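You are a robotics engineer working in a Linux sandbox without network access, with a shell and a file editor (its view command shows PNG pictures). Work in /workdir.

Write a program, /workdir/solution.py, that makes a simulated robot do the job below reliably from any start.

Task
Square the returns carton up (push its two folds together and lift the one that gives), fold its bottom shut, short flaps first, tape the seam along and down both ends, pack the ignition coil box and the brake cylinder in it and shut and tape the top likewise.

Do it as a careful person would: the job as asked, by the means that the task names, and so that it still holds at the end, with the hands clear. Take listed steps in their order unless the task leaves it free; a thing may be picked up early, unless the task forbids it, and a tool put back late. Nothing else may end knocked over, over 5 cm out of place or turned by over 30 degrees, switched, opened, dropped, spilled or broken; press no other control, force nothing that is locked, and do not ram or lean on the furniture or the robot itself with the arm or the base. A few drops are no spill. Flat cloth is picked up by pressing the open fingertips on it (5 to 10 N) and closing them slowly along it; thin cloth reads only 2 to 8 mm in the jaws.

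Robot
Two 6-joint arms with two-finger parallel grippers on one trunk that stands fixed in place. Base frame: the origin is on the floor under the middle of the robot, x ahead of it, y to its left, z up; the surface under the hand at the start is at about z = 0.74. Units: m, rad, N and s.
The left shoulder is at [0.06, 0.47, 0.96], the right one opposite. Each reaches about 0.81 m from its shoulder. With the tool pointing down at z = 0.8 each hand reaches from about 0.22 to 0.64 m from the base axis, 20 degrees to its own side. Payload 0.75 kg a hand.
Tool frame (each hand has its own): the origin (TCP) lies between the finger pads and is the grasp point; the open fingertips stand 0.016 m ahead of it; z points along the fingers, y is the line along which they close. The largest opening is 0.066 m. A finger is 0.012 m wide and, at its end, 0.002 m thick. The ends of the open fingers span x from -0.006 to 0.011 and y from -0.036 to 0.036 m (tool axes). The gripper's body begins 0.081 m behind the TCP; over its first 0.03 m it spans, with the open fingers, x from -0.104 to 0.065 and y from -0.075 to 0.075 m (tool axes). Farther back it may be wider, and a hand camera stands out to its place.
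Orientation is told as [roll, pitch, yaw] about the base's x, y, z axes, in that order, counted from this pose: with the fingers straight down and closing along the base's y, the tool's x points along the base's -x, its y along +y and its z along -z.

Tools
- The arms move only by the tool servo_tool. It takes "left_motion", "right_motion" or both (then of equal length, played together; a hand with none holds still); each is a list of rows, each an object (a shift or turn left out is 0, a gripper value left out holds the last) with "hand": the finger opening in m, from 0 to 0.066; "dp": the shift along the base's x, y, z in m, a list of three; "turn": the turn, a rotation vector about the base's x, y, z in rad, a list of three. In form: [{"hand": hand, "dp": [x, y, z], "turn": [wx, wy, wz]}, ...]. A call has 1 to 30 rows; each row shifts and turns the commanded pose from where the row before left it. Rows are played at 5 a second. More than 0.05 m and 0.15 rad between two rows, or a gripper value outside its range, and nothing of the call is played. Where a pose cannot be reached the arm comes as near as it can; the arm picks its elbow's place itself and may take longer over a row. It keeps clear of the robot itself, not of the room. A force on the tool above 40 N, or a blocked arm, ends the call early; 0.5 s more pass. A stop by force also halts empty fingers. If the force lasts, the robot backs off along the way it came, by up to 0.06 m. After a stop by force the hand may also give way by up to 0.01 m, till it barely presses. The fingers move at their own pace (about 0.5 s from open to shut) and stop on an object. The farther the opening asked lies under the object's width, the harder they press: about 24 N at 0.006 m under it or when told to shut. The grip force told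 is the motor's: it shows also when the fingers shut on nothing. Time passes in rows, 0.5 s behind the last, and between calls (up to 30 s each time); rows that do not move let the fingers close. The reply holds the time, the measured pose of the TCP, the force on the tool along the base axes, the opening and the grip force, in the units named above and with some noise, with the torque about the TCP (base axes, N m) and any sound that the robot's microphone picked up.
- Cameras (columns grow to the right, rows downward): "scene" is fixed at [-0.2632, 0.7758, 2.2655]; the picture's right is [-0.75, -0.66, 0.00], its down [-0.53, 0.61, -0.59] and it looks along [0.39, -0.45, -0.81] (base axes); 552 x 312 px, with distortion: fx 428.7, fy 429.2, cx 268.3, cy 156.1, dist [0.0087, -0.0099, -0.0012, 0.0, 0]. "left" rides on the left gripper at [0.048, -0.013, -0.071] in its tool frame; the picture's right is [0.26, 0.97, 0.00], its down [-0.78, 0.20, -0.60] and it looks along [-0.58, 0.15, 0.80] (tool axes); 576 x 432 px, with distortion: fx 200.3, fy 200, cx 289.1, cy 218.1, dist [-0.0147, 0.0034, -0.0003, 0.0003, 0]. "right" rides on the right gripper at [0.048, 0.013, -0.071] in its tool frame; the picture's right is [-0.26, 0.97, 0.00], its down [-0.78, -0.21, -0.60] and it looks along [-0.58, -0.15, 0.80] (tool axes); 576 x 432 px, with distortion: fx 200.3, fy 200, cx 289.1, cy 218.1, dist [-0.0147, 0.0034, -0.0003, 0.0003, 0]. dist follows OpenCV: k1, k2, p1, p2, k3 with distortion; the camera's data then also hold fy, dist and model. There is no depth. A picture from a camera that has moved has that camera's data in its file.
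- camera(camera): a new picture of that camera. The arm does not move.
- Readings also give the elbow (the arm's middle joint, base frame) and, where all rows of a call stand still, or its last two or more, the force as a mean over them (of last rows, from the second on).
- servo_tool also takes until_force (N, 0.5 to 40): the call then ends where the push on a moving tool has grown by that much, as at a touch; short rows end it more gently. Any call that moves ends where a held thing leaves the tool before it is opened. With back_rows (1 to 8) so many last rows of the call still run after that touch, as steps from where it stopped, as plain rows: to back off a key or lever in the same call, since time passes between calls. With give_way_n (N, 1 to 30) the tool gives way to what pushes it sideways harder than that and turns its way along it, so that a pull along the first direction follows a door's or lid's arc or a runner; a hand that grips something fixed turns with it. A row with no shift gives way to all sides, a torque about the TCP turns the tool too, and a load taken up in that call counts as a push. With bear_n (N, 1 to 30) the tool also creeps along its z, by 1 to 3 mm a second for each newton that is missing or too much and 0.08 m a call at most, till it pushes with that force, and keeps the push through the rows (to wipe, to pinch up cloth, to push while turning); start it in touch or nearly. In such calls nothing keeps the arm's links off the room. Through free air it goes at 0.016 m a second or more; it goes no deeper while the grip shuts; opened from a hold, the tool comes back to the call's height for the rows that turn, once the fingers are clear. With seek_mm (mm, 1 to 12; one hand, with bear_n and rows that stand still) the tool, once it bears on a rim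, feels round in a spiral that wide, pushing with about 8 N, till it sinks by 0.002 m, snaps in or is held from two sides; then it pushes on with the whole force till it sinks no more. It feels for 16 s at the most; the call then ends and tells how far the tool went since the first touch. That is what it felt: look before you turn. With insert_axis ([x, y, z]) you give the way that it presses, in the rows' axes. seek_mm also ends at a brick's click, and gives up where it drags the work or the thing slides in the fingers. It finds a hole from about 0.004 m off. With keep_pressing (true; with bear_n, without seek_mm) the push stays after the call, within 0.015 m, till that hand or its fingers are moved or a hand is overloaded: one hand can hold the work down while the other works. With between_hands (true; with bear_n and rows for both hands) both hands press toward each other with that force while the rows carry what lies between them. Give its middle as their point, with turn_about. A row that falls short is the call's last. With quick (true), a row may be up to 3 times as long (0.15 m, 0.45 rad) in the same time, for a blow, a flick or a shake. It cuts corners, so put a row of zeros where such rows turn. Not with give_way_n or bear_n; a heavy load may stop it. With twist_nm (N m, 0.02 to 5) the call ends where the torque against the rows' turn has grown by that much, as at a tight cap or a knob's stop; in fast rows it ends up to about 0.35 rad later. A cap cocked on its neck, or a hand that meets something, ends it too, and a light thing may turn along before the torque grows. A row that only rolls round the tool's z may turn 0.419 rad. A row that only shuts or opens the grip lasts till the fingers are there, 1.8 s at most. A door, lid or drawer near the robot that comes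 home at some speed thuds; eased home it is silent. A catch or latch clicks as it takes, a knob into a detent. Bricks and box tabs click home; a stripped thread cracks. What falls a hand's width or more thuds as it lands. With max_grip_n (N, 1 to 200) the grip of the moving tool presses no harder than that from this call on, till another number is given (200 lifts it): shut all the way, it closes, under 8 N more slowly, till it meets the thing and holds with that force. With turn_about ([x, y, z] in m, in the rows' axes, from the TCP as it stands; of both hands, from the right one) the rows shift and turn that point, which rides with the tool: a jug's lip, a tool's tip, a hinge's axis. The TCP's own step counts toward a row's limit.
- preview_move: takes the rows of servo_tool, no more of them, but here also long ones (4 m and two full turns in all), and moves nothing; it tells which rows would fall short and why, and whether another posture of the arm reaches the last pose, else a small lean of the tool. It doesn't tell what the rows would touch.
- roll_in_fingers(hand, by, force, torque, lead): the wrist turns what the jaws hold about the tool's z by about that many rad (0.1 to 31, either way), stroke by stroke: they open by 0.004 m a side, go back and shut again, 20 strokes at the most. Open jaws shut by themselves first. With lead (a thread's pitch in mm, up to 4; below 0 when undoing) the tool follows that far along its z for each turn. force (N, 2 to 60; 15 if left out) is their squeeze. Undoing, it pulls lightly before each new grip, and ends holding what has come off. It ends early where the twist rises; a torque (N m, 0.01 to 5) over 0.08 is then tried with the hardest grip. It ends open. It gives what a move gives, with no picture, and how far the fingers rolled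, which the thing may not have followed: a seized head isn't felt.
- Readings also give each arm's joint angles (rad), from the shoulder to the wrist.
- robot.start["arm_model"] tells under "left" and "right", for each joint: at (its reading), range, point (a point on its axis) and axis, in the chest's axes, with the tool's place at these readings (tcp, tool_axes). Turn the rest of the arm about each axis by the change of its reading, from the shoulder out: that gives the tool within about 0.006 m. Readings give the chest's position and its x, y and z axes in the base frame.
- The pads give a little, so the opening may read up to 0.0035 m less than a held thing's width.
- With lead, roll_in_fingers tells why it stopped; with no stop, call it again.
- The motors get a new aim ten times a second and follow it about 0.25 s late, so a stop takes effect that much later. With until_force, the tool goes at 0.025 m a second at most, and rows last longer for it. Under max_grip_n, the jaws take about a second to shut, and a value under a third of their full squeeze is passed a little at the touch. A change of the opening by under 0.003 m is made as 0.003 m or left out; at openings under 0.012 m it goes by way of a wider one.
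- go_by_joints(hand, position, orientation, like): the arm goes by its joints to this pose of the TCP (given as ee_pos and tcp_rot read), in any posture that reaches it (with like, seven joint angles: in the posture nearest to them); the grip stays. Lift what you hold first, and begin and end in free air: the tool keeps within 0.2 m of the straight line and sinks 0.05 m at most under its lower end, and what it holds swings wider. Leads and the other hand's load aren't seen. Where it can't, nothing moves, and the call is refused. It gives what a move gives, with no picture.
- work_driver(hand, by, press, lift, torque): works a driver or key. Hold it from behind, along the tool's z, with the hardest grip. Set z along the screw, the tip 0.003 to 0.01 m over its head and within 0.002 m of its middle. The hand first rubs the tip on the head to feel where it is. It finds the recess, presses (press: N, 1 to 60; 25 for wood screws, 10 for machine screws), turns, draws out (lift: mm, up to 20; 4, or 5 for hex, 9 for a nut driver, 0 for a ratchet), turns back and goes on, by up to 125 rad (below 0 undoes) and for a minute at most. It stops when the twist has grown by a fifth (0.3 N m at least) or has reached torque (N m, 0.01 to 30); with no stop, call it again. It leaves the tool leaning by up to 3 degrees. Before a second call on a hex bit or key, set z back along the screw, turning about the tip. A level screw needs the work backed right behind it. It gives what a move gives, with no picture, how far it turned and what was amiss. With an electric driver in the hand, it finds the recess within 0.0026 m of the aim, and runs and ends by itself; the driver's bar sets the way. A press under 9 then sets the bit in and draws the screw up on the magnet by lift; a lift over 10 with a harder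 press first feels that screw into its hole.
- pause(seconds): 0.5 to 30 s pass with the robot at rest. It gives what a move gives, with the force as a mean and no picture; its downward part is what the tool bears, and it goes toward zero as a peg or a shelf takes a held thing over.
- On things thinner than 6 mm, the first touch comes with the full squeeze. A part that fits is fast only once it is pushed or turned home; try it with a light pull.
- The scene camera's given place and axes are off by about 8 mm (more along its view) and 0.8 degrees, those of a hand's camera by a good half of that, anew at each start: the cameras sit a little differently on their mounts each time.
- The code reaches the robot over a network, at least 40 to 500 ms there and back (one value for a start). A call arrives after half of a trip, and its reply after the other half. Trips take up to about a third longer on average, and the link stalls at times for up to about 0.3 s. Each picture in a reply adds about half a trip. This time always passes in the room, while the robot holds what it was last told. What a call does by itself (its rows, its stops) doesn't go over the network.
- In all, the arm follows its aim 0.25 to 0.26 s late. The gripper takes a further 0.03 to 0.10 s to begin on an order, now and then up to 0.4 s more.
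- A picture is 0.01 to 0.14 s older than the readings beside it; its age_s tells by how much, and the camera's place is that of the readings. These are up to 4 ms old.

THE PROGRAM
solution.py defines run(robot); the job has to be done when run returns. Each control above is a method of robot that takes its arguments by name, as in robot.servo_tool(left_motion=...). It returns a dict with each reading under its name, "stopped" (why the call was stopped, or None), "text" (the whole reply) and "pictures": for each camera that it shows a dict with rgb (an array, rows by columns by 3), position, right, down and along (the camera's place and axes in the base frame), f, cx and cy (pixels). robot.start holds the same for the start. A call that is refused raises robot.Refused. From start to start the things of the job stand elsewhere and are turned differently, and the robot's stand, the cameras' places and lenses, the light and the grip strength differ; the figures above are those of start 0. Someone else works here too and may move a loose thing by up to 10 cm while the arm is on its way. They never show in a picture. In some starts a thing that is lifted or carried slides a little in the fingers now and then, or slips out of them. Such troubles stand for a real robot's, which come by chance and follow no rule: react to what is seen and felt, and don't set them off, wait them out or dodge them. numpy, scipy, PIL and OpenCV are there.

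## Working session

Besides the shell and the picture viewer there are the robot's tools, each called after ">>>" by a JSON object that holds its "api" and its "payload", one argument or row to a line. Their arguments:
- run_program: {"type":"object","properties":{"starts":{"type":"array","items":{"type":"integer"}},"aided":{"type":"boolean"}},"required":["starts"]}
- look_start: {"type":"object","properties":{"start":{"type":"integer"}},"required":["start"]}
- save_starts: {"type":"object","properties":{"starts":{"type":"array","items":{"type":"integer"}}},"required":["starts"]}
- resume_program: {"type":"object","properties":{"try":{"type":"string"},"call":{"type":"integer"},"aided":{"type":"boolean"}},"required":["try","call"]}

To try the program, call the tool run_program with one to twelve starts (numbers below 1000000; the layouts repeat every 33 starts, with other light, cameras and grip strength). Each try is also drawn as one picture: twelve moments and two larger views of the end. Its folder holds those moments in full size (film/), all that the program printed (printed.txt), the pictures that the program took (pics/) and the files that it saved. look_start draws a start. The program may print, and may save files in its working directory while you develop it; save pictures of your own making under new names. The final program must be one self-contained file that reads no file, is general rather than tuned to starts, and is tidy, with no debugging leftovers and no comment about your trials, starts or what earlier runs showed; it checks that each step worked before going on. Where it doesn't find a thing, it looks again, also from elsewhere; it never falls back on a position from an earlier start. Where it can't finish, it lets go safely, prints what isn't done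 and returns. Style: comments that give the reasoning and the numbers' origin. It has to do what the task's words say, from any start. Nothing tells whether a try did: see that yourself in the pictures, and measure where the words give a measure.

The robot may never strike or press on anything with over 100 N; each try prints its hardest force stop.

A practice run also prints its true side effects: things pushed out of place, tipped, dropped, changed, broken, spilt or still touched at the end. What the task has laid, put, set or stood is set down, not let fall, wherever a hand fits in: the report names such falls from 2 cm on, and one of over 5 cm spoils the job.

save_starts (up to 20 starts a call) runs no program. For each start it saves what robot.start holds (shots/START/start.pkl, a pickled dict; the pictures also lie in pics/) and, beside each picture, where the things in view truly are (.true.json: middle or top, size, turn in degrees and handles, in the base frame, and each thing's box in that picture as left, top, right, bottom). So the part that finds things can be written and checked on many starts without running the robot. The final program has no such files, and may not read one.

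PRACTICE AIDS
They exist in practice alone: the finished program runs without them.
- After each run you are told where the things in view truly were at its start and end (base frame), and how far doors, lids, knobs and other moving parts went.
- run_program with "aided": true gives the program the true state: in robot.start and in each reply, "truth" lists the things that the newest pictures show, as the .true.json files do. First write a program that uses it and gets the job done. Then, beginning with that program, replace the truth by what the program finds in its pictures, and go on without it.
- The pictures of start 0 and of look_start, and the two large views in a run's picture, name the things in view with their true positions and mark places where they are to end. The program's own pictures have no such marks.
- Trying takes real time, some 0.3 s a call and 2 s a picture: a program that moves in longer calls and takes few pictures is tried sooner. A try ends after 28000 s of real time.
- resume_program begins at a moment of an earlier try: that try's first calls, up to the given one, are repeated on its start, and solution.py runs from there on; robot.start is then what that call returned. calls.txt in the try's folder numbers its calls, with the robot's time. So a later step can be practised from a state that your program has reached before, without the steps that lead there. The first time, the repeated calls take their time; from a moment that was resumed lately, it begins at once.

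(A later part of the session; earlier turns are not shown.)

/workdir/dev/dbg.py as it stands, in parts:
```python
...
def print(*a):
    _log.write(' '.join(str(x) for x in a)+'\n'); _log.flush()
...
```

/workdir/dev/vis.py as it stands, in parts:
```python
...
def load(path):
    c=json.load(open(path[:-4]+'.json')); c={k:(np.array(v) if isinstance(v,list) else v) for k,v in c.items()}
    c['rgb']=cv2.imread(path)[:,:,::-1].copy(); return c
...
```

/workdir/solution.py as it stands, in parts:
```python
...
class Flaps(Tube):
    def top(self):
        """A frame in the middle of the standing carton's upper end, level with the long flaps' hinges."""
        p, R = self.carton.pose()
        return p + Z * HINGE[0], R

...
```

>>> {"api": "run_program", "payload": {
  "starts": [85,86,87,88,89,90,91,92,93,94,95,96]
}}

```text
start 85: the program ran to its end; ended at 1828 s after 779 calls; force stops 0; side effects: none; picture: runs/109_start85/film.png
truly, at the start (base frame, m): returns carton middle [0.302, -0.115, 0.742], turned -90.0 degrees; ignition coil box middle [0.446, 0.272, 0.767], turned 111.0 degrees; returns carton inside top [0.257, -0.115, 0.828], turned -90.0 degrees; brake cylinder middle [0.289, 0.209, 0.763], turned -92.0 degrees; returns carton front top flap middle [0.396, -0.115, 0.742], turned to 0.0 degrees (shut 90.0, open 0.0); returns carton left top flap middle [0.392, -0.08, 0.749], turned to 0.0 degrees (shut 90.0, open 0.0); returns carton left wall middle [0.302, -0.08, 0.749], turned to 2.0 degrees (shut 90.0, open 0.0); returns carton back top flap middle [0.396, -0.285, 0.752], turned to 0.0 degrees (shut 90.0, open 0.0); returns carton back wall middle [0.302, -0.285, 0.752], turned to 178.0 degrees (shut 90.0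, open 0.0); carton leaflet middle [0.632, -0.2, 0.873], turned -90.0 degrees; returns carton left bottom flap middle [0.212, -0.08, 0.749], turned to 0.0 degrees (shut 90.0, open 0.0); returns carton front bottom flap middle [0.208, -0.115, 0.742], turned to 0.0 degrees (shut 90.0, open 0.0); returns carton back bottom flap middle [0.208, -0.285, 0.752], turned to 0.0 degrees (shut 90.0, open 0.0)
truly, at the end (base frame, m): returns carton middle [0.445, -0.177, 0.792], turned -86.0 degrees; returns carton right top flap middle [0.364, -0.264, 0.836], turned to 94.6 degrees (shut 90.0, open 0.0); returns carton right wall middle [0.368, -0.307, 0.792], turned to 88.8 degrees (shut 90.0, open 0.0); returns carton back top flap middle [0.315, -0.19, 0.843], turned to 90.5 degrees (shut 90.0, open 0.0); returns carton front top flap middle [0.402, -0.18, 0.843], turned to 90.4 degrees (shut 90.0, open 0.0); returns carton back wall middle [0.272, -0.194, 0.792], turned to 91.2 degrees (shut 90.0, open 0.0); returns carton left top flap middle [0.353, -0.107, 0.836], turned to 94.3 degrees (shut 90.0, open 0.0); red tape gun middle [0.528, -0.66, 0.769], turned 0.0 degrees; carton leaflet middle [0.632, -0.2, 0.873], turned -90.0 degrees
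truly, parts that move: returns carton front top flap turns from 90 (shut) to 0 (open) degrees: 0 at the start, -47.7 to 90.6 on the way, 90.4 at the end; returns carton left top flap turns from 90 (shut) to 0 (open) degrees: 0 at the start, 0 to 154.8 on the way, 94.3 at the end; returns carton left wall turns from 90 (shut) to 0 (open) degrees: 2 at the start, 2 to 135 on the way, 88.8 at the end; returns carton back top flap turns from 90 (shut) to 0 (open) degrees: 0 at the start, -41.7 to 90.5 on the way, 90.5 at the end; returns carton back wall turns from 90 (shut) to 0 (open) degrees: 178 at the start, 45 to 178 on the way, 91.2 at the end; returns carton left bottom flap turns from 90 (shut) to 0 (open) degrees: 0 at the start, 0 to 159 on the way, 89.7 at the end; returns carton front bottom flap turns from 90 (shut) to 0 (open) degrees: 0 at the start, 0 to 90.7 on the way, 90 at the end; returns carton back bottom flap turns from 90 (shut) to 0 (open) degrees: 0 at the start, 0 to 90.7 on the way, 90 at the end

start 86: the program ran to its end; ended at 1877 s after 744 calls; force stops 0; side effects: none; picture: runs/109_start86/film.png
truly, at the start (base frame, m): returns carton middle [0.359, -0.067, 0.742], turned -90.0 degrees; ignition coil box middle [0.491, 0.191, 0.767], turned 36.0 degrees; returns carton inside top [0.315, -0.067, 0.828], turned -90.0 degrees; brake cylinder middle [0.324, 0.199, 0.763], turned 8.0 degrees; returns carton left bottom flap middle [0.269, -0.031, 0.749], turned to 0.0 degrees (shut 90.0, open 0.0); returns carton front bottom flap middle [0.265, -0.066, 0.742], turned to 0.0 degrees (shut 90.0, open 0.0); returns carton left wall middle [0.359, -0.032, 0.749], turned to 2.0 degrees (shut 90.0, open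 0.0); returns carton back bottom flap middle [0.265, -0.236, 0.752], turned to 0.0 degrees (shut 90.0, open 0.0); returns carton back wall middle [0.359, -0.237, 0.752], turned to 178.0 degrees (shut 90.0, open 0.0); returns carton left top flap middle [0.449, -0.032, 0.749], turned to 0.0 degrees (shut 90.0, open 0.0); returns carton front top flap middle [0.453, -0.067, 0.742], turned to 0.0 degrees (shut 90.0, open 0.0); returns carton back top flap middle [0.452, -0.237, 0.752], turned to 0.0 degrees (shut 90.0, open 0.0)
truly, at the end (base frame, m): returns carton middle [0.463, -0.158, 0.792], turned -81.0 degrees; returns carton right top flap middle [0.39, -0.25, 0.834], turned to 96.4 degrees (shut 90.0, open 0.0); returns carton right wall middle [0.397, -0.292, 0.792], turned to 90.1 degrees (shut 90.0, open 0.0); returns carton back top flap middle [0.334, -0.179, 0.843], turned to 90.7 degrees (shut 90.0, open 0.0); returns carton front top flap middle [0.42, -0.165, 0.843], turned to 90.6 degrees (shut 90.0, open 0.0); returns carton back wall middle [0.291, -0.186, 0.792], turned to 89.9 degrees (shut 90.0, open 0.0); red tape gun middle [0.446, -0.638, 0.769], turned -11.0 degrees; returns carton left top flap middle [0.364, -0.094, 0.834], turned to 97.4 degrees (shut 90.0, open 0.0)
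truly, parts that move: returns carton left bottom flap turns from 90 (shut) to 0 (open) degrees: 0 at the start, 0 to 156.8 on the way, 89.7 at the end; returns carton front bottom flap turns from 90 (shut) to 0 (open) degrees: 0 at the start, 0 to 90.7 on the way, 90 at the end; returns carton left wall turns from 90 (shut) to 0 (open) degrees: 2 at the start, 2 to 135 on the way, 90.1 at the end; returns carton back bottom flap turns from 90 (shut) to 0 (open) degrees: 0 at the start, 0 to 90.6 on the way, 90 at the end; returns carton back wall turns from 90 (shut) to 0 (open) degrees: 178 at the start, 45 to 178 on the way, 89.9 at the end; returns carton left top flap turns from 90 (shut) to 0 (open) degrees: 0 at the start, 0 to 160 on the way, 97.4 at the end; returns carton front top flap turns from 90 (shut) to 0 (open) degrees: 0 at the start, -46.1 to 90.8 on the way, 90.6 at the end; returns carton back top flap turns from 90 (shut) to 0 (open) degrees: 0 at the start, -40.2 to 90.8 on the way, 90.7 at the end

start 87: the program ran to its end; ended at 1772 s after 741 calls; force stops 0; side effects: none; picture: runs/109_start87/film.png
truly, at the start (base frame, m): returns carton middle [0.347, -0.184, 0.742], turned -66.0 degrees; ignition coil box middle [0.503, 0.188, 0.767], turned 6.0 degrees; returns carton inside top [0.307, -0.202, 0.828], turned -66.0 degrees; brake cylinder middle [0.459, 0.087, 0.763], turned 145.0 degrees; returns carton left top flap middle [0.416, -0.116, 0.749], turned to 0.0 degrees (shut 90.0, open 0.0); returns carton back wall middle [0.416, -0.34, 0.752], turned to 178.0 degrees (shut 90.0, open 0.0); returns carton left wall middle [0.333, -0.152, 0.749], turned to 2.0 degrees (shut 90.0, open 0.0);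 returns carton back bottom flap middle [0.33, -0.377, 0.752], turned to 0.0 degrees (shut 90.0, open 0.0); returns carton back top flap middle [0.502, -0.302, 0.752], turned to 0.0 degrees (shut 90.0, open 0.0); returns carton front top flap middle [0.433, -0.146, 0.742], turned to 0.0 degrees (shut 90.0, open 0.0); returns carton front bottom flap middle [0.261, -0.222, 0.742], turned to 0.0 degrees (shut 90.0, open 0.0); returns carton left bottom flap middle [0.251, -0.188, 0.749], turned to 0.0 degrees (shut 90.0, open 0.0); carton leaflet middle [0.656, -0.17, 0.873], turned -83.0 degrees
truly, at the end (base frame, m): returns carton middle [0.448, -0.169, 0.792], turned -84.0 degrees; returns carton right top flap middle [0.37, -0.256, 0.836], turned to 94.1 degrees (shut 90.0, open 0.0); returns carton right wall middle [0.374, -0.299, 0.792], turned to 89.5 degrees (shut 90.0, open 0.0); returns carton back top flap middle [0.319, -0.183, 0.843], turned to 90.5 degrees (shut 90.0, open 0.0); returns carton front top flap middle [0.405, -0.173, 0.843], turned to 90.4 degrees (shut 90.0, open 0.0); returns carton back wall middle [0.276, -0.187, 0.792], turned to 90.5 degrees (shut 90.0, open 0.0); returns carton left top flap middle [0.354, -0.1, 0.836], turned to 94.3 degrees (shut 90.0, open 0.0)
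truly, parts that move: returns carton left top flap turns from 90 (shut) to 0 (open) degrees: 0 at the start, 0 to 155 on the way, 94.3 at the end; returns carton back wall turns from 90 (shut) to 0 (open) degrees: 178 at the start, 45 to 178 on the way, 90.5 at the end; returns carton left wall turns from 90 (shut) to 0 (open) degrees: 2 at the start, 2 to 135 on the way, 89.5 at the end; returns carton back bottom flap turns from 90 (shut) to 0 (open) degrees: 0 at the start, 0 to 90.7 on the way, 90 at the end; returns carton back top flap turns from 90 (shut) to 0 (open) degrees: 0 at the start, -40.5 to 90.6 on the way, 90.5 at the end; returns carton front top flap turns from 90 (shut) to 0 (open) degrees: 0 at the start, -43.5 to 90.6 on the way, 90.4 at the end; returns carton front bottom flap turns from 90 (shut) to 0 (open) degrees: 0 at the start, 0 to 90.8 on the way, 90 at the end; returns carton left bottom flap turns from 90 (shut) to 0 (open) degrees: 0 at the start, 0 to 159.6 on the way, 89.7 at the end

start 88: the program ran to its end; ended at 1809 s after 802 calls; force stops 0; side effects: none; picture: runs/109_start88/film.png
truly, at the start (base frame, m): ignition coil box middle [0.633, 0.23, 0.767], turned -58.0 degrees; returns carton inside top [0.357, -0.115, 0.828], turned -90.0 degrees; brake cylinder middle [0.454, 0.282, 0.763], turned -35.0 degrees; returns carton left bottom flap middle [0.312, -0.08, 0.749], turned to 0.0 degrees (shut 90.0, open 0.0); returns carton front bottom flap middle [0.308, -0.115, 0.742], turned to 0.0 degrees (shut 90.0, open 0.0); returns carton left wall middle [0.402, -0.08, 0.749], turned to 2.0 degrees (shut 90.0, open 0.0); returns carton back bottom flap middle [0.308, -0.285, 0.752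], turned to 0.0 degrees (shut 90.0, open 0.0); returns carton back wall middle [0.402, -0.285, 0.752], turned to 178.0 degrees (shut 90.0, open 0.0); returns carton left top flap middle [0.492, -0.08, 0.749], turned to 0.0 degrees (shut 90.0, open 0.0); returns carton front top flap middle [0.496, -0.115, 0.742], turned to 0.0 degrees (shut 90.0, open 0.0); returns carton back top flap middle [0.496, -0.285, 0.752], turned to 0.0 degrees (shut 90.0, open 0.0); carton leaflet middle [0.732, -0.2, 0.873], turned -90.0 degrees
truly, at the end (base frame, m): returns carton middle [0.466, -0.167, 0.792], turned -81.0 degrees; returns carton right top flap middle [0.393, -0.258, 0.836], turned to 93.6 degrees (shut 90.0, open 0.0); returns carton right wall middle [0.399, -0.301, 0.792], turned to 90.2 degrees (shut 90.0, open 0.0); returns carton back top flap middle [0.337, -0.187, 0.843], turned to 90.5 degrees (shut 90.0, open 0.0); returns carton front top flap middle [0.423, -0.174, 0.843], turned to 90.4 degrees (shut 90.0, open 0.0); returns carton back wall middle [0.294, -0.194, 0.792], turned to 89.8 degrees (shut 90.0, open 0.0); returns carton left top flap middle [0.367, -0.103, 0.836], turned to 94.2 degrees (shut 90.0, open 0.0)
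truly, parts that move: returns carton left bottom flap turns from 90 (shut) to 0 (open) degrees: 0 at the start, 0 to 157.7 on the way, 91.8 at the end; returns carton front bottom flap turns from 90 (shut) to 0 (open) degrees: 0 at the start, 0 to 90.6 on the way, 90 at the end; returns carton left wall turns from 90 (shut) to 0 (open) degrees: 2 at the start, 2 to 135 on the way, 90.2 at the end; returns carton back bottom flap turns from 90 (shut) to 0 (open) degrees: 0 at the start, 0 to 90.6 on the way, 90 at the end; returns carton back wall turns from 90 (shut) to 0 (open) degrees: 178 at the start, 45 to 178 on the way, 89.8 at the end; returns carton left top flap turns from 90 (shut) to 0 (open) degrees: 0 at the start, 0 to 154.8 on the way, 94.2 at the end; returns carton front top flap turns from 90 (shut) to 0 (open) degrees: 0 at the start, -44.6 to 90.6 on the way, 90.4 at the end; returns carton back top flap turns from 90 (shut) to 0 (open) degrees: 0 at the start, -39.4 to 90.7 on the way, 90.5 at the end
Backing off, since the brake cylinder has been moved.
Backing off, since a move was cut short (stopped in row 7 (right hand): the held thing left the tool; the commanded pose is now the measured one).

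start 89: the program ran to its end; ended at 1819 s after 742 calls; force stops 0; side effects: none; picture: runs/109_start89/film.png
truly, at the start (base frame, m): ignition coil box middle [0.729, 0.248, 0.767], turned 86.0 degrees; returns carton inside top [0.383, -0.11, 0.828], turned -108.0 degrees; brake cylinder middle [0.355, 0.277, 0.763], turned 159.0 degrees; returns carton left bottom flap middle [0.351, -0.062, 0.749], turned to 0.0 degrees (shut 90.0, open 0.0); returns carton front bottom flap middle [0.336, -0.094, 0.742], turned to 0.0 degrees (shut 90.0, open 0.0); returns carton left wall middle [0.437, -0.09, 0.749], turned to 2.0 degrees (shut 90.0, open 0.0); returns carton back bottom flap middle [0.284, -0.256, 0.752], turned to 0.0 degrees (shut 90.0, open 0.0); returns carton back wall middle [0.373, -0.285, 0.752], turned to 178.0 degrees (shut 90.0, open 0.0); returns carton left top flap middle [0.522, -0.118, 0.749], turned to 0.0 degrees (shut 90.0, open 0.0); returns carton front top flap middle [0.515, -0.153, 0.742], turned to 0.0 degrees (shut 90.0, open 0.0); returns carton back top flap middle [0.462, -0.314, 0.752], turned to 0.0 degrees (shut 90.0, open 0.0)
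truly, at the end (base frame, m): returns carton middle [0.462, -0.137, 0.792], turned -78.0 degrees; returns carton right top flap middle [0.394, -0.233, 0.836], turned to 94.7 degrees (shut 90.0, open 0.0); returns carton right wall middle [0.403, -0.275, 0.792], turned to 90.0 degrees (shut 90.0, open 0.0); returns carton back top flap middle [0.335, -0.165, 0.843], turned to 90.5 degrees (shut 90.0, open 0.0); returns carton front top flap middle [0.42, -0.146, 0.843], turned to 90.4 degrees (shut 90.0, open 0.0); red tape gun middle [0.486, -0.564, 0.769], turned 3.0 degrees; returns carton back wall middle [0.292, -0.174, 0.792], turned to 90.0 degrees (shut 90.0, open 0.0); returns carton left top flap middle [0.36, -0.079, 0.835], turned to 94.9 degrees (shut 90.0, open 0.0)
truly, parts that move: returns carton left bottom flap turns from 90 (shut) to 0 (open) degrees: 0 at the start, 0 to 154.9 on the way, 90.2 at the end; returns carton front bottom flap turns from 90 (shut) to 0 (open) degrees: 0 at the start, 0 to 90.6 on the way, 90 at the end; returns carton left wall turns from 90 (shut) to 0 (open) degrees: 2 at the start, 2 to 135 on the way, 90 at the end; returns carton back bottom flap turns from 90 (shut) to 0 (open) degrees: 0 at the start, 0 to 90.6 on the way, 90 at the end; returns carton back wall turns from 90 (shut) to 0 (open) degrees: 178 at the start, 45 to 178 on the way, 90 at the end; returns carton left top flap turns from 90 (shut) to 0 (open) degrees: 0 at the start, 0 to 155.5 on the way, 94.9 at the end; returns carton front top flap turns from 90 (shut) to 0 (open) degrees: 0 at the start, -45.5 to 90.7 on the way, 90.4 at the end; returns carton back top flap turns from 90 (shut) to 0 (open) degrees: 0 at the start, -40 to 90.7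 on the way, 90.5 at the end

start 90: the program ran to its end; ended at 1748 s after 724 calls; force stops 0; side effects: none; picture: runs/109_start90/film.png
truly, at the start (base frame, m): returns carton middle [0.343, 0.031, 0.742], turned -94.0 degrees; ignition coil box middle [0.335, 0.405, 0.767], turned -166.0 degrees; returns carton inside top [0.298, 0.034, 0.828], turned -94.0 degrees; brake cylinder middle [0.309, 0.289, 0.763], turned 114.0 degrees; returns carton left wall middle [0.345, 0.066, 0.749], turned to 2.0 degrees (shut 90.0, open 0.0); returns carton left top flap middle [0.435, 0.06, 0.749], turned to 0.0 degrees (shut 90.0, open 0.0); returns carton front top flap middle [0.436, 0.025, 0.742], turned to 0.0 degrees (shut 90.0, open 0.0); returns carton left bottom flap middle [0.255, 0.072, 0.749], turned to 0.0 degrees (shut 90.0, open 0.0); returns carton front bottom flap middle [0.249, 0.037, 0.742], turned to 0.0 degrees (shut 90.0, open 0.0); returns carton back wall middle [0.331, -0.139, 0.752], turned to 178.0 degrees (shut 90.0, open 0.0); returns carton back top flap middle [0.425, -0.145, 0.752], turned to 0.0 degrees (shut 90.0, open 0.0); returns carton back bottom flap middle [0.238, -0.132, 0.752], turned to 0.0 degrees (shut 90.0, open 0.0); carton leaflet middle [0.659, 0.013, 0.873], turned -101.0 degrees
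truly, at the end (base frame, m): returns carton middle [0.433, -0.176, 0.792], turned -84.0 degrees; returns carton right top flap middle [0.354, -0.263, 0.834], turned to 96.6 degrees (shut 90.0, open 0.0); returns carton right wall middle [0.358, -0.305, 0.792], turned to 89.9 degrees (shut 90.0, open 0.0); returns carton back top flap middle [0.303, -0.188, 0.843], turned to 90.6 degrees (shut 90.0, open 0.0); returns carton front top flap middle [0.39, -0.18, 0.843], turned to 90.4 degrees (shut 90.0, open 0.0); returns carton back wall middle [0.26, -0.193, 0.792], turned to 90.1 degrees (shut 90.0, open 0.0); returns carton left top flap middle [0.339, -0.106, 0.835], turned to 95.5 degrees (shut 90.0, open 0.0)
truly, parts that move: returns carton left wall turns from 90 (shut) to 0 (open) degrees: 2 at the start, 2 to 135 on the way, 89.9 at the end; returns carton left top flap turns from 90 (shut) to 0 (open) degrees: 0 at the start, 0 to 153.3 on the way, 95.5 at the end; returns carton front top flap turns from 90 (shut) to 0 (open) degrees: 0 at the start, -48.6 to 90.9 on the way, 90.4 at the end; returns carton left bottom flap turns from 90 (shut) to 0 (open) degrees: 0 at the start, 0 to 158.6 on the way, 92.2 at the end; returns carton front bottom flap turns from 90 (shut) to 0 (open) degrees: 0 at the start, 0 to 90.7 on the way, 90 at the end; returns carton back wall turns from 90 (shut) to 0 (open) degrees: 178 at the start, 45 to 178 on the way, 90.1 at the end; returns carton back top flap turns from 90 (shut) to 0 (open) degrees: 0 at the start, -41.3 to 91 on the way, 90.6 at the end; returns carton back bottom flap turns from 90 (shut) to 0 (open) degrees: 0 at the start, 0 to 90.6 on the way, 90 at the end

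start 91: the program ran to its end; ended at 1752 s after 760 calls; force stops 0; side effects: none; picture: runs/109_start91/film.png
truly, at the start (base frame, m): returns carton middle [0.394, -0.116, 0.742], turned -99.0 degrees; ignition coil box middle [0.547, 0.209, 0.767], turned -125.0 degrees; returns carton inside top [0.35, -0.109, 0.828], turned -99.0 degrees; brake cylinder middle [0.448, 0.141, 0.763], turned -77.0 degrees; returns carton back wall middle [0.368, -0.284, 0.752], turned to 178.0 degrees (shut 90.0, open 0.0); returns carton back bottom flap middle [0.275, -0.269, 0.752], turned to 0.0 degrees (shut 90.0, open 0.0); returns carton back top flap middle [0.461, -0.298, 0.752], turned to 0.0 degrees (shut 90.0, open 0.0); returns carton left wall middle [0.399, -0.081, 0.749], turned to 2.0 degrees (shut 90.0, open 0.0); returns carton front bottom flap middle [0.301, -0.101, 0.742], turned to 0.0 degrees (shut 90.0, open 0.0); returns carton left bottom flap middle [0.31, -0.067, 0.749], turned to 0.0 degrees (shut 90.0, open 0.0); returns carton front top flap middle [0.487, -0.13, 0.742], turned to 0.0 degrees (shut 90.0, open 0.0); returns carton left top flap middle [0.488, -0.095, 0.749], turned to 0.0 degrees (shut 90.0, open 0.0); carton leaflet middle [0.671, -0.309, 0.873], turned -101.0 degrees
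truly, at the end (base frame, m): returns carton middle [0.45, -0.164, 0.792], turned -84.0 degrees; returns carton right top flap middle [0.371, -0.252, 0.836], turned to 94.1 degrees (shut 90.0, open 0.0); returns carton right wall middle [0.375, -0.295, 0.792], turned to 89.0 degrees (shut 90.0, open 0.0); returns carton back top flap middle [0.32, -0.18, 0.843], turned to 90.5 degrees (shut 90.0, open 0.0); returns carton front top flap middle [0.407, -0.168, 0.843], turned to 90.3 degrees (shut 90.0, open 0.0); returns carton back wall middle [0.277, -0.184, 0.792], turned to 91.0 degrees (shut 90.0, open 0.0); returns carton left top flap middle [0.356, -0.095, 0.836], turned to 94.1 degrees (shut 90.0, open 0.0); carton leaflet middle [0.671, -0.309, 0.873], turned -101.0 degrees
truly, parts that move: returns carton back wall turns from 90 (shut) to 0 (open) degrees: 178 at the start, 45 to 178 on the way, 91 at the end; returns carton back bottom flap turns from 90 (shut) to 0 (open) degrees: 0 at the start, -0.2 to 90.5 on the way, 90 at the end; returns carton back top flap turns from 90 (shut) to 0 (open) degrees: 0 at the start, -36.2 to 90.6 on the way, 90.5 at the end; returns carton left wall turns from 90 (shut) to 0 (open) degrees: 2 at the start, 2 to 135 on the way, 89 at the end; returns carton front bottom flap turns from 90 (shut) to 0 (open) degrees: 0 at the start, 0 to 90.7 on the way, 90 at the end; returns carton left bottom flap turns from 90 (shut) to 0 (open) degrees: 0 at the start, 0 to 158.8 on the way, 92.3 at the end; returns carton front top flap turns from 90 (shut) to 0 (open) degrees: 0 at the start, -45 to 90.5 on the way, 90.3 at the end; returns carton left top flap turns from 90 (shut) to 0 (open) degrees: 0 at the start, 0 to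 154.9 on the way, 94.1 at the end
Backing off, since the ignition coil box has been moved.

start 92: the program ran to its end; ended at 1878 s after 805 calls; force stops 0; side effects: none; picture: runs/109_start92/film.png
truly, at the start (base frame, m): returns carton middle [0.302, -0.215, 0.742], turned -90.0 degrees; ignition coil box middle [0.389, 0.264, 0.767], turned 1.0 degrees; returns carton inside top [0.257, -0.215, 0.828], turned -90.0 degrees; brake cylinder middle [0.586, 0.155, 0.763], turned 92.0 degrees; returns carton left wall middle [0.302, -0.18, 0.749], turned to 2.0 degrees (shut 90.0, open 0.0); returns carton left top flap middle [0.392, -0.18, 0.749], turned to 0.0 degrees (shut 90.0, open 0.0); returns carton front top flap middle [0.396, -0.215, 0.742], turned to 0.0 degrees (shut 90.0, open 0.0); returns carton back wall middle [0.302, -0.385, 0.752], turned to 178.0 degrees (shut 90.0, open 0.0); returns carton back top flap middle [0.396, -0.385, 0.752], turned to 0.0 degrees (shut 90.0, open 0.0); returns carton left bottom flap middle [0.212, -0.18, 0.749], turned to 0.0 degrees (shut 90.0, open 0.0); returns carton front bottom flap middle [0.208, -0.215, 0.742], turned to 0.0 degrees (shut 90.0, open 0.0); returns carton back bottom flap middle [0.208, -0.385, 0.752], turned to 0.0 degrees (shut 90.0, open 0.0); carton leaflet middle [0.632, -0.3, 0.873], turned -90.0 degrees
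truly, at the end (base frame, m): returns carton middle [0.44, -0.171, 0.792], turned -84.0 degrees; returns carton right top flap middle [0.363, -0.259, 0.837], turned to 93.2 degrees (shut 90.0, open 0.0); returns carton right wall middle [0.367, -0.302, 0.792], turned to 90.1 degrees (shut 90.0, open 0.0); returns carton back top flap middle [0.311, -0.185, 0.843], turned to 90.5 degrees (shut 90.0, open 0.0); returns carton front top flap middle [0.397, -0.176, 0.843], turned to 90.4 degrees (shut 90.0, open 0.0); returns carton back wall middle [0.268, -0.19, 0.792], turned to 89.9 degrees (shut 90.0, open 0.0); carton leaflet middle [0.632, -0.3, 0.873], turned -90.0 degrees; returns carton left top flap middle [0.345, -0.102, 0.835], turned to 96.0 degrees (shut 90.0, open 0.0)
truly, parts that move: returns carton left wall turns from 90 (shut) to 0 (open) degrees: 2 at the start, 2 to 135 on the way, 90.1 at the end; returns carton left top flap turns from 90 (shut) to 0 (open) degrees: 0 at the start, 0 to 158 on the way, 96 at the end; returns carton front top flap turns from 90 (shut) to 0 (open) degrees: 0 at the start, -48 to 90.7 on the way, 90.4 at the end; returns carton back wall turns from 90 (shut) to 0 (open) degrees: 178 at the start, 45 to 178 on the way, 89.9 at the end; returns carton back top flap turns from 90 (shut) to 0 (open) degrees: 0 at the start, -39.6 to 90.8 on the way, 90.5 at the end; returns carton left bottom flap turns from 90 (shut) to 0 (open) degrees: 0 at the start, 0 to 154.7 on the way, 90 at the end; returns carton front bottom flap turns from 90 (shut) to 0 (open) degrees: 0 at the start, 0 to 90.6 on the way, 90 at the end; returns carton back bottom flap turns from 90 (shut) to 0 (open) degrees: 0 at the start, 0 to 90.6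 on the way, 90 at the end

start 93: the program ran to its end; ended at 1830 s after 726 calls; force stops 0; side effects: none; picture: runs/109_start93/film.png
truly, at the start (base frame, m): ignition coil box middle [0.716, 0.269, 0.767], turned 83.0 degrees; returns carton inside top [0.259, -0.095, 0.828], turned -86.0 degrees; brake cylinder middle [0.582, 0.183, 0.763], turned 79.0 degrees; returns carton left wall middle [0.301, -0.057, 0.749], turned to 2.0 degrees (shut 90.0, open 0.0); returns carton back wall middle [0.315, -0.261, 0.752], turned to 178.0 degrees (shut 90.0, open 0.0); returns carton front top flap middle [0.397, -0.085, 0.742], turned to 0.0 degrees (shut 90.0, open 0.0); returns carton left top flap middle [0.39, -0.05, 0.749], turned to 0.0 degrees (shut 90.0, open 0.0); returns carton left bottom flap middle [0.211, -0.063, 0.749], turned to 0.0 degrees (shut 90.0, open 0.0); returns carton front bottom flap middle [0.209, -0.098, 0.742], turned to 0.0 degrees (shut 90.0, open 0.0); returns carton back top flap middle [0.409, -0.254, 0.752], turned to 0.0 degrees (shut 90.0, open 0.0); returns carton back bottom flap middle [0.222, -0.268, 0.752], turned to 0.0 degrees (shut 90.0, open 0.0); carton leaflet middle [0.622, -0.1, 0.873], turned -85.0 degrees
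truly, at the end (base frame, m): returns carton middle [0.475, -0.147, 0.792], turned -78.0 degrees; returns carton right top flap middle [0.406, -0.241, 0.834], turned to 96.6 degrees (shut 90.0, open 0.0); returns carton right wall middle [0.414, -0.283, 0.792], turned to 90.0 degrees (shut 90.0, open 0.0); returns carton back top flap middle [0.347, -0.173, 0.843], turned to 90.7 degrees (shut 90.0, open 0.0); returns carton front top flap middle [0.433, -0.155, 0.843], turned to 90.6 degrees (shut 90.0, open 0.0); returns carton back wall middle [0.305, -0.181, 0.792], turned to 90.0 degrees (shut 90.0, open 0.0); red tape gun middle [0.495, -0.589, 0.769], turned -1.0 degrees; returns carton left top flap middle [0.374, -0.087, 0.834], turned to 96.8 degrees (shut 90.0, open 0.0)
truly, parts that move: returns carton left wall turns from 90 (shut) to 0 (open) degrees: 2 at the start, 2 to 135 on the way, 90 at the end; returns carton back wall turns from 90 (shut) to 0 (open) degrees: 178 at the start, 45 to 178 on the way, 90 at the end; returns carton front top flap turns from 90 (shut) to 0 (open) degrees: 0 at the start, -49.6 to 91.1 on the way, 90.6 at the end; returns carton left top flap turns from 90 (shut) to 0 (open) degrees: 0 at the start, 0 to 158.9 on the way, 96.8 at the end; returns carton left bottom flap turns from 90 (shut) to 0 (open) degrees: 0 at the start, 0 to 158.2 on the way, 92.2 at the end; returns carton front bottom flap turns from 90 (shut) to 0 (open) degrees: 0 at the start, 0 to 90.7 on the way, 90.2 at the end; returns carton back top flap turns from 90 (shut) to 0 (open) degrees: 0 at the start, -40 to 91.1 on the way, 90.7 at the end; returns carton back bottom flap turns from 90 (shut) to 0 (open) degrees: 0 at the start, -0.3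 to 90.7 on the way, 90 at the end

start 94: the program ran to its end; ended at 1941 s after 816 calls; force stops 0; side effects: none; picture: runs/109_start94/film.png
truly, at the start (base frame, m): ignition coil box middle [0.616, 0.212, 0.767], turned 148.0 degrees; returns carton inside top [0.443, -0.192, 0.828], turned -91.0 degrees; brake cylinder middle [0.382, 0.217, 0.763], turned 104.0 degrees; returns carton left bottom flap middle [0.399, -0.156, 0.749], turned to 0.0 degrees (shut 90.0, open 0.0); returns carton front bottom flap middle [0.394, -0.191, 0.742], turned to 0.0 degrees (shut 90.0, open 0.0); returns carton left wall middle [0.489, -0.158, 0.749], turned to 2.0 degrees (shut 90.0, open 0.0); returns carton back bottom flap middle [0.39, -0.361, 0.752], turned to 0.0 degrees (shut 90.0, open 0.0); returns carton back wall middle [0.483, -0.363, 0.752], turned to 178.0 degrees (shut 90.0, open 0.0); returns carton right bottom flap middle [0.393, -0.396, 0.745], turned to -0.0 degrees (shut 90.0, open 0.0); returns carton left top flap middle [0.578, -0.161, 0.749], turned to 0.0 degrees (shut 90.0, open 0.0); returns carton front top flap middle [0.581, -0.196, 0.742], turned to 0.0 degrees (shut 90.0, open 0.0); returns carton right wall middle [0.482, -0.399, 0.745], turned to 2.0 degrees (shut 90.0, open 0.0); returns carton back top flap middle [0.577, -0.366, 0.752], turned to 0.0 degrees (shut 90.0, open 0.0)
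truly, at the end (base frame, m): returns carton middle [0.478, -0.167, 0.792], turned -81.0 degrees; returns carton right top flap middle [0.404, -0.258, 0.834], turned to 97.4 degrees (shut 90.0, open 0.0); returns carton right wall middle [0.411, -0.3, 0.792], turned to 90.1 degrees (shut 90.0, open 0.0); returns carton back top flap middle [0.349, -0.186, 0.843], turned to 90.7 degrees (shut 90.0, open 0.0); returns carton front top flap middle [0.436, -0.174, 0.843], turned to 90.6 degrees (shut 90.0, open 0.0); returns carton back wall middle [0.307, -0.193, 0.792], turned to 89.9 degrees (shut 90.0, open 0.0); returns carton left top flap middle [0.38, -0.102, 0.834], turned to 96.9 degrees (shut 90.0, open 0.0)
truly, parts that move: returns carton left bottom flap turns from 90 (shut) to 0 (open) degrees: 0 at the start, 0 to 158.1 on the way, 91.8 at the end; returns carton front bottom flap turns from 90 (shut) to 0 (open) degrees: 0 at the start, 0 to 90.7 on the way, 90 at the end; returns carton left wall turns from 90 (shut) to 0 (open) degrees: 2 at the start, 2 to 135 on the way, 90.1 at the end; returns carton back bottom flap turns from 90 (shut) to 0 (open) degrees: 0 at the start, 0 to 90.6 on the way, 90 at the end; returns carton back wall turns from 90 (shut) to 0 (open) degrees: 178 at the start, 45 to 178 on the way, 89.9 at the end; returns carton right bottom flap turns from 90 (shut) to 0 (open) degrees: -0 at the start, -0 to 158.3 on the way, 89.7 at the end; returns carton left top flap turns from 90 (shut) to 0 (open) degrees: 0 at the start, 0 to 157.1 on the way, 96.9 at the end; returns carton front top flap turns from 90 (shut) to 0 (open) degrees: 0 at the start, -42.7 to 90.8 on the way, 90.6 at the end

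start 95: the program ran to its end; ended at 1672 s after 726 calls; force stops 0; side effects: none; picture: runs/109_start95/film.png
truly, at the start (base frame, m): ignition coil box middle [0.59, 0.237, 0.767], turned -8.0 degrees; returns carton inside top [0.331, -0.145, 0.828], turned -117.0 degrees; brake cylinder middle [0.37, 0.191, 0.763], turned -121.0 degrees; returns carton left bottom flap middle [0.306, -0.093, 0.749], turned to 0.0 degrees (shut 90.0, open 0.0); returns carton front bottom flap middle [0.287, -0.123, 0.742], turned to 0.0 degrees (shut 90.0, open 0.0); returns carton left wall middle [0.387, -0.134, 0.749], turned to 2.0 degrees (shut 90.0, open 0.0); returns carton back bottom flap middle [0.211, -0.275, 0.752], turned to 0.0 degrees (shut 90.0, open 0.0); returns carton back wall middle [0.295, -0.317, 0.752], turned to 178.0 degrees (shut 90.0, open 0.0); returns carton left top flap middle [0.467, -0.174, 0.749], turned to 0.0 degrees (shut 90.0, open 0.0); returns carton front top flap middle [0.455, -0.207, 0.742], turned to 0.0 degrees (shut 90.0, open 0.0); returns carton right wall middle [0.279, -0.348, 0.745], turned to 2.0 degrees (shut 90.0, open 0.0); returns carton back top flap middle [0.379, -0.359, 0.752], turned to 0.0 degrees (shut 90.0, open 0.0); returns carton right top flap middle [0.359, -0.389, 0.745], turned to -0.0 degrees (shut 90.0, open 0.0)
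truly, at the end (base frame, m): returns carton middle [0.461, -0.156, 0.792], turned -81.0 degrees; returns carton right top flap middle [0.388, -0.248, 0.835], turned to 96.1 degrees (shut 90.0, open 0.0); returns carton right wall middle [0.395, -0.29, 0.792], turned to 89.9 degrees (shut 90.0, open 0.0); returns carton back top flap middle [0.333, -0.177, 0.843], turned to 90.6 degrees (shut 90.0, open 0.0); returns carton front top flap middle [0.419, -0.163, 0.843], turned to 90.4 degrees (shut 90.0, open 0.0); returns carton back wall middle [0.29, -0.184, 0.792], turned to 90.1 degrees (shut 90.0, open 0.0); returns carton left top flap middle [0.363, -0.092, 0.835], turned to 95.8 degrees (shut 90.0, open 0.0)
truly, parts that move: returns carton left bottom flap turns from 90 (shut) to 0 (open) degrees: 0 at the start, 0 to 156.8 on the way, 89.7 at the end; returns carton front bottom flap turns from 90 (shut) to 0 (open) degrees: 0 at the start, -0.1 to 90.6 on the way, 90 at the end; returns carton left wall turns from 90 (shut) to 0 (open) degrees: 2 at the start, 2 to 135 on the way, 89.9 at the end; returns carton back bottom flap turns from 90 (shut) to 0 (open) degrees: 0 at the start, -0.7 to 90.6 on the way, 90 at the end; returns carton back wall turns from 90 (shut) to 0 (open) degrees: 178 at the start, 45 to 178 on the way, 90.1 at the end; returns carton left top flap turns from 90 (shut) to 0 (open) degrees: 0 at the start, 0 to 154.9 on the way, 95.8 at the end; returns carton front top flap turns from 90 (shut) to 0 (open) degrees: 0 at the start, -42.3 to 91 on the way, 90.4 at the end; returns carton right wall turns from 90 (shut) to 0 (open) degrees: 2 at the start, 2 to 135 on the way, 89.9 at the end

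start 96: the program ran to its end; ended at 1795 s after 763 calls; force stops 0; side effects: none; picture: runs/109_start96/film.png
truly, at the start (base frame, m): returns carton middle [0.302, -0.215, 0.742], turned -90.0 degrees; ignition coil box middle [0.549, 0.153, 0.767], turned -67.0 degrees; returns carton inside top [0.257, -0.215, 0.828], turned -90.0 degrees; brake cylinder middle [0.341, 0.135, 0.763], turned -44.0 degrees; returns carton left top flap middle [0.392, -0.18, 0.749], turned to 0.0 degrees (shut 90.0, open 0.0); returns carton left wall middle [0.302, -0.18, 0.749], turned to 2.0 degrees (shut 90.0, open 0.0); returns carton back top flap middle [0.396, -0.385, 0.752], turned to 0.0 degrees (shut 90.0, open 0.0); returns carton back wall middle [0.302, -0.385, 0.752], turned to 178.0 degrees (shut 90.0, open 0.0); returns carton left bottom flap middle [0.212, -0.18, 0.749], turned to 0.0 degrees (shut 90.0, open 0.0); returns carton front top flap middle [0.396, -0.215, 0.742], turned to 0.0 degrees (shut 90.0, open 0.0); returns carton right wall middle [0.302, -0.42, 0.745], turned to 2.0 degrees (shut 90.0, open 0.0); carton leaflet middle [0.632, -0.3, 0.873], turned -90.0 degrees; returns carton front bottom flap middle [0.208, -0.215, 0.742], turned to 0.0 degrees (shut 90.0, open 0.0); returns carton back bottom flap middle [0.208, -0.385, 0.752], turned to 0.0 degrees (shut 90.0, open 0.0)
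truly, at the end (base frame, m): returns carton middle [0.447, -0.196, 0.792], turned -86.0 degrees; returns carton right top flap middle [0.365, -0.283, 0.836], turned to 94.4 degrees (shut 90.0, open 0.0); returns carton right wall middle [0.369, -0.326, 0.792], turned to 88.4 degrees (shut 90.0, open 0.0); returns carton back top flap middle [0.317, -0.209, 0.843], turned to 90.4 degrees (shut 90.0, open 0.0); returns carton front top flap middle [0.404, -0.199, 0.843], turned to 90.3 degrees (shut 90.0, open 0.0); returns carton back wall middle [0.274, -0.212, 0.792], turned to 91.6 degrees (shut 90.0, open 0.0); returns carton left top flap middle [0.356, -0.125, 0.836], turned to 93.5 degrees (shut 90.0, open 0.0); carton leaflet middle [0.632, -0.3, 0.873], turned -90.0 degrees
truly, parts that move: returns carton left top flap turns from 90 (shut) to 0 (open) degrees: 0 at the start, 0 to 154.4 on the way, 93.5 at the end; returns carton left wall turns from 90 (shut) to 0 (open) degrees: 2 at the start, 2 to 135 on the way, 88.4 at the end; returns carton back top flap turns from 90 (shut) to 0 (open) degrees: 0 at the start, -37.7 to 90.5 on the way, 90.4 at the end; returns carton back wall turns from 90 (shut) to 0 (open) degrees: 178 at the start, 45 to 178 on the way, 91.6 at the end; returns carton left bottom flap turns from 90 (shut) to 0 (open) degrees: 0 at the start, 0 to 158.9 on the way, 92.3 at the end; returns carton front top flap turns from 90 (shut) to 0 (open) degrees: 0 at the start, -43 to 90.4 on the way, 90.3 at the end; returns carton right wall turns from 90 (shut) to 0 (open) degrees: 2 at the start, 2 to 135 on the way, 88.4 at the end; returns carton front bottom flap turns from 90 (shut) to 0 (open) degrees: 0 at the start, 0 to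 90.5 on the way, 90 at the end
```

```bash
cd /workdir/dev; cat > sheet109.py <<'E'
import glob,json,os,numpy as np
from PIL import Image,ImageDraw
tg=[(.36,-.13,.89),(.37,-.26,.89),(.345,0,.78),(.36,-.13,.82),(.37,-.26,.82)]
D=sorted(glob.glob('/workdir/runs/109_start*')); W,H=300,240
ims=[Image.new('RGB',(5*W,4*H)) for _ in range(3)]
end=Image.new('RGB',(4*384,3*240))
for r,d in enumerate(D):
    P=[(f[:-5],json.load(open(f))) for f in sorted(glob.glob(d+'/pics/*.json'),key=lambda f:int(os.path.basename(f).split('_')[0])) if 'scene' not in f and int(os.path.basename(f).split('_')[0])>300]
    inside=lambda e,cam,lo,hi: e[0].endswith(cam) and all(a<v<b for a,v,b in zip(lo,e[1]['position'],hi))
    pairs=[(a,b) for a,b in zip(P,P[1:]) if inside(a,'left',(.28,.1,.97),(.44,.2,1.13)) and inside(b,'right',(.32,-.59,.97),(.48,-.47,1.13))]
    bot=[p for p in pairs if p[0][1]['position'][2]>1.06]; top=[p for p in pairs if p[0][1]['position'][2]<1.06]
    pk=[a for a,b in zip(P,P[1:]) if inside(a,'left',(.35,.03,1.05),(.43,.13,1.11)) and inside(b,'left',(.15,.14,1.05),(.23,.22,1.1))]
    print(d[-2:],'bottom checks',len(bot),'top checks',len(top),'packed',os.path.basename(pk[-1][0]))
    im=ims[r//4]; dr=ImageDraw.Draw(im)
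    for c,(f,j) in enumerate([*bot[-1],pk[-1],*top[-1]]):
        e=np.array(tg[c])-j['position']; z=e@j['along']; u=j['cx']+j['f']*(e@j['right'])/z; v=j['cy']+j['f']*(e@j['down'])/z; w=125
        im.paste(Image.open(f+'.png').convert('RGB').crop((int(u-w),int(v-w*.8),int(u+w),int(v+w*.8))).resize((W,H),Image.LANCZOS),(c*W,r%4*H))
        dr.text((c*W+3,r%4*H+3),'%s %s'%(d[-2:],('bottom L','bottom R','packed','top L','top R')[c]),fill=(255,255,0))
    end.paste(Image.open(sorted(glob.glob(d+'/film/*.png'))[-1]).convert('RGB').resize((384,240),Image.LANCZOS),(r%4*384,r//4*240)); ImageDraw.Draw(end).text((r%4*384+3,r//4*240+3),d[-2:],fill=(255,255,0))
for k,im in enumerate(ims): im.save('/workdir/view/s109_%d.png'%k)
end.save('/workdir/view/e109.png')
E
python3 sheet109.py; cmp ../solution.py ../old/final_108.py && echo same; grep -nE "open\(|pickle|truth|import os|np\.load|imread|imwrite" ../solution.py
```

```text
85 bottom checks 1 top checks 1 packed 620_left
86 bottom checks 1 top checks 1 packed 618_left
87 bottom checks 1 top checks 1 packed 611_left
88 bottom checks 1 top checks 1 packed 637_left
89 bottom checks 1 top checks 1 packed 616_left
90 bottom checks 1 top checks 1 packed 596_left
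91 bottom checks 1 top checks 1 packed 615_left
92 bottom checks 1 top checks 1 packed 676_left
93 bottom checks 1 top checks 1 packed 599_left
94 bottom checks 1 top checks 1 packed 671_left
95 bottom checks 1 top checks 1 packed 597_left
96 bottom checks 1 top checks 1 packed 623_left
same
```

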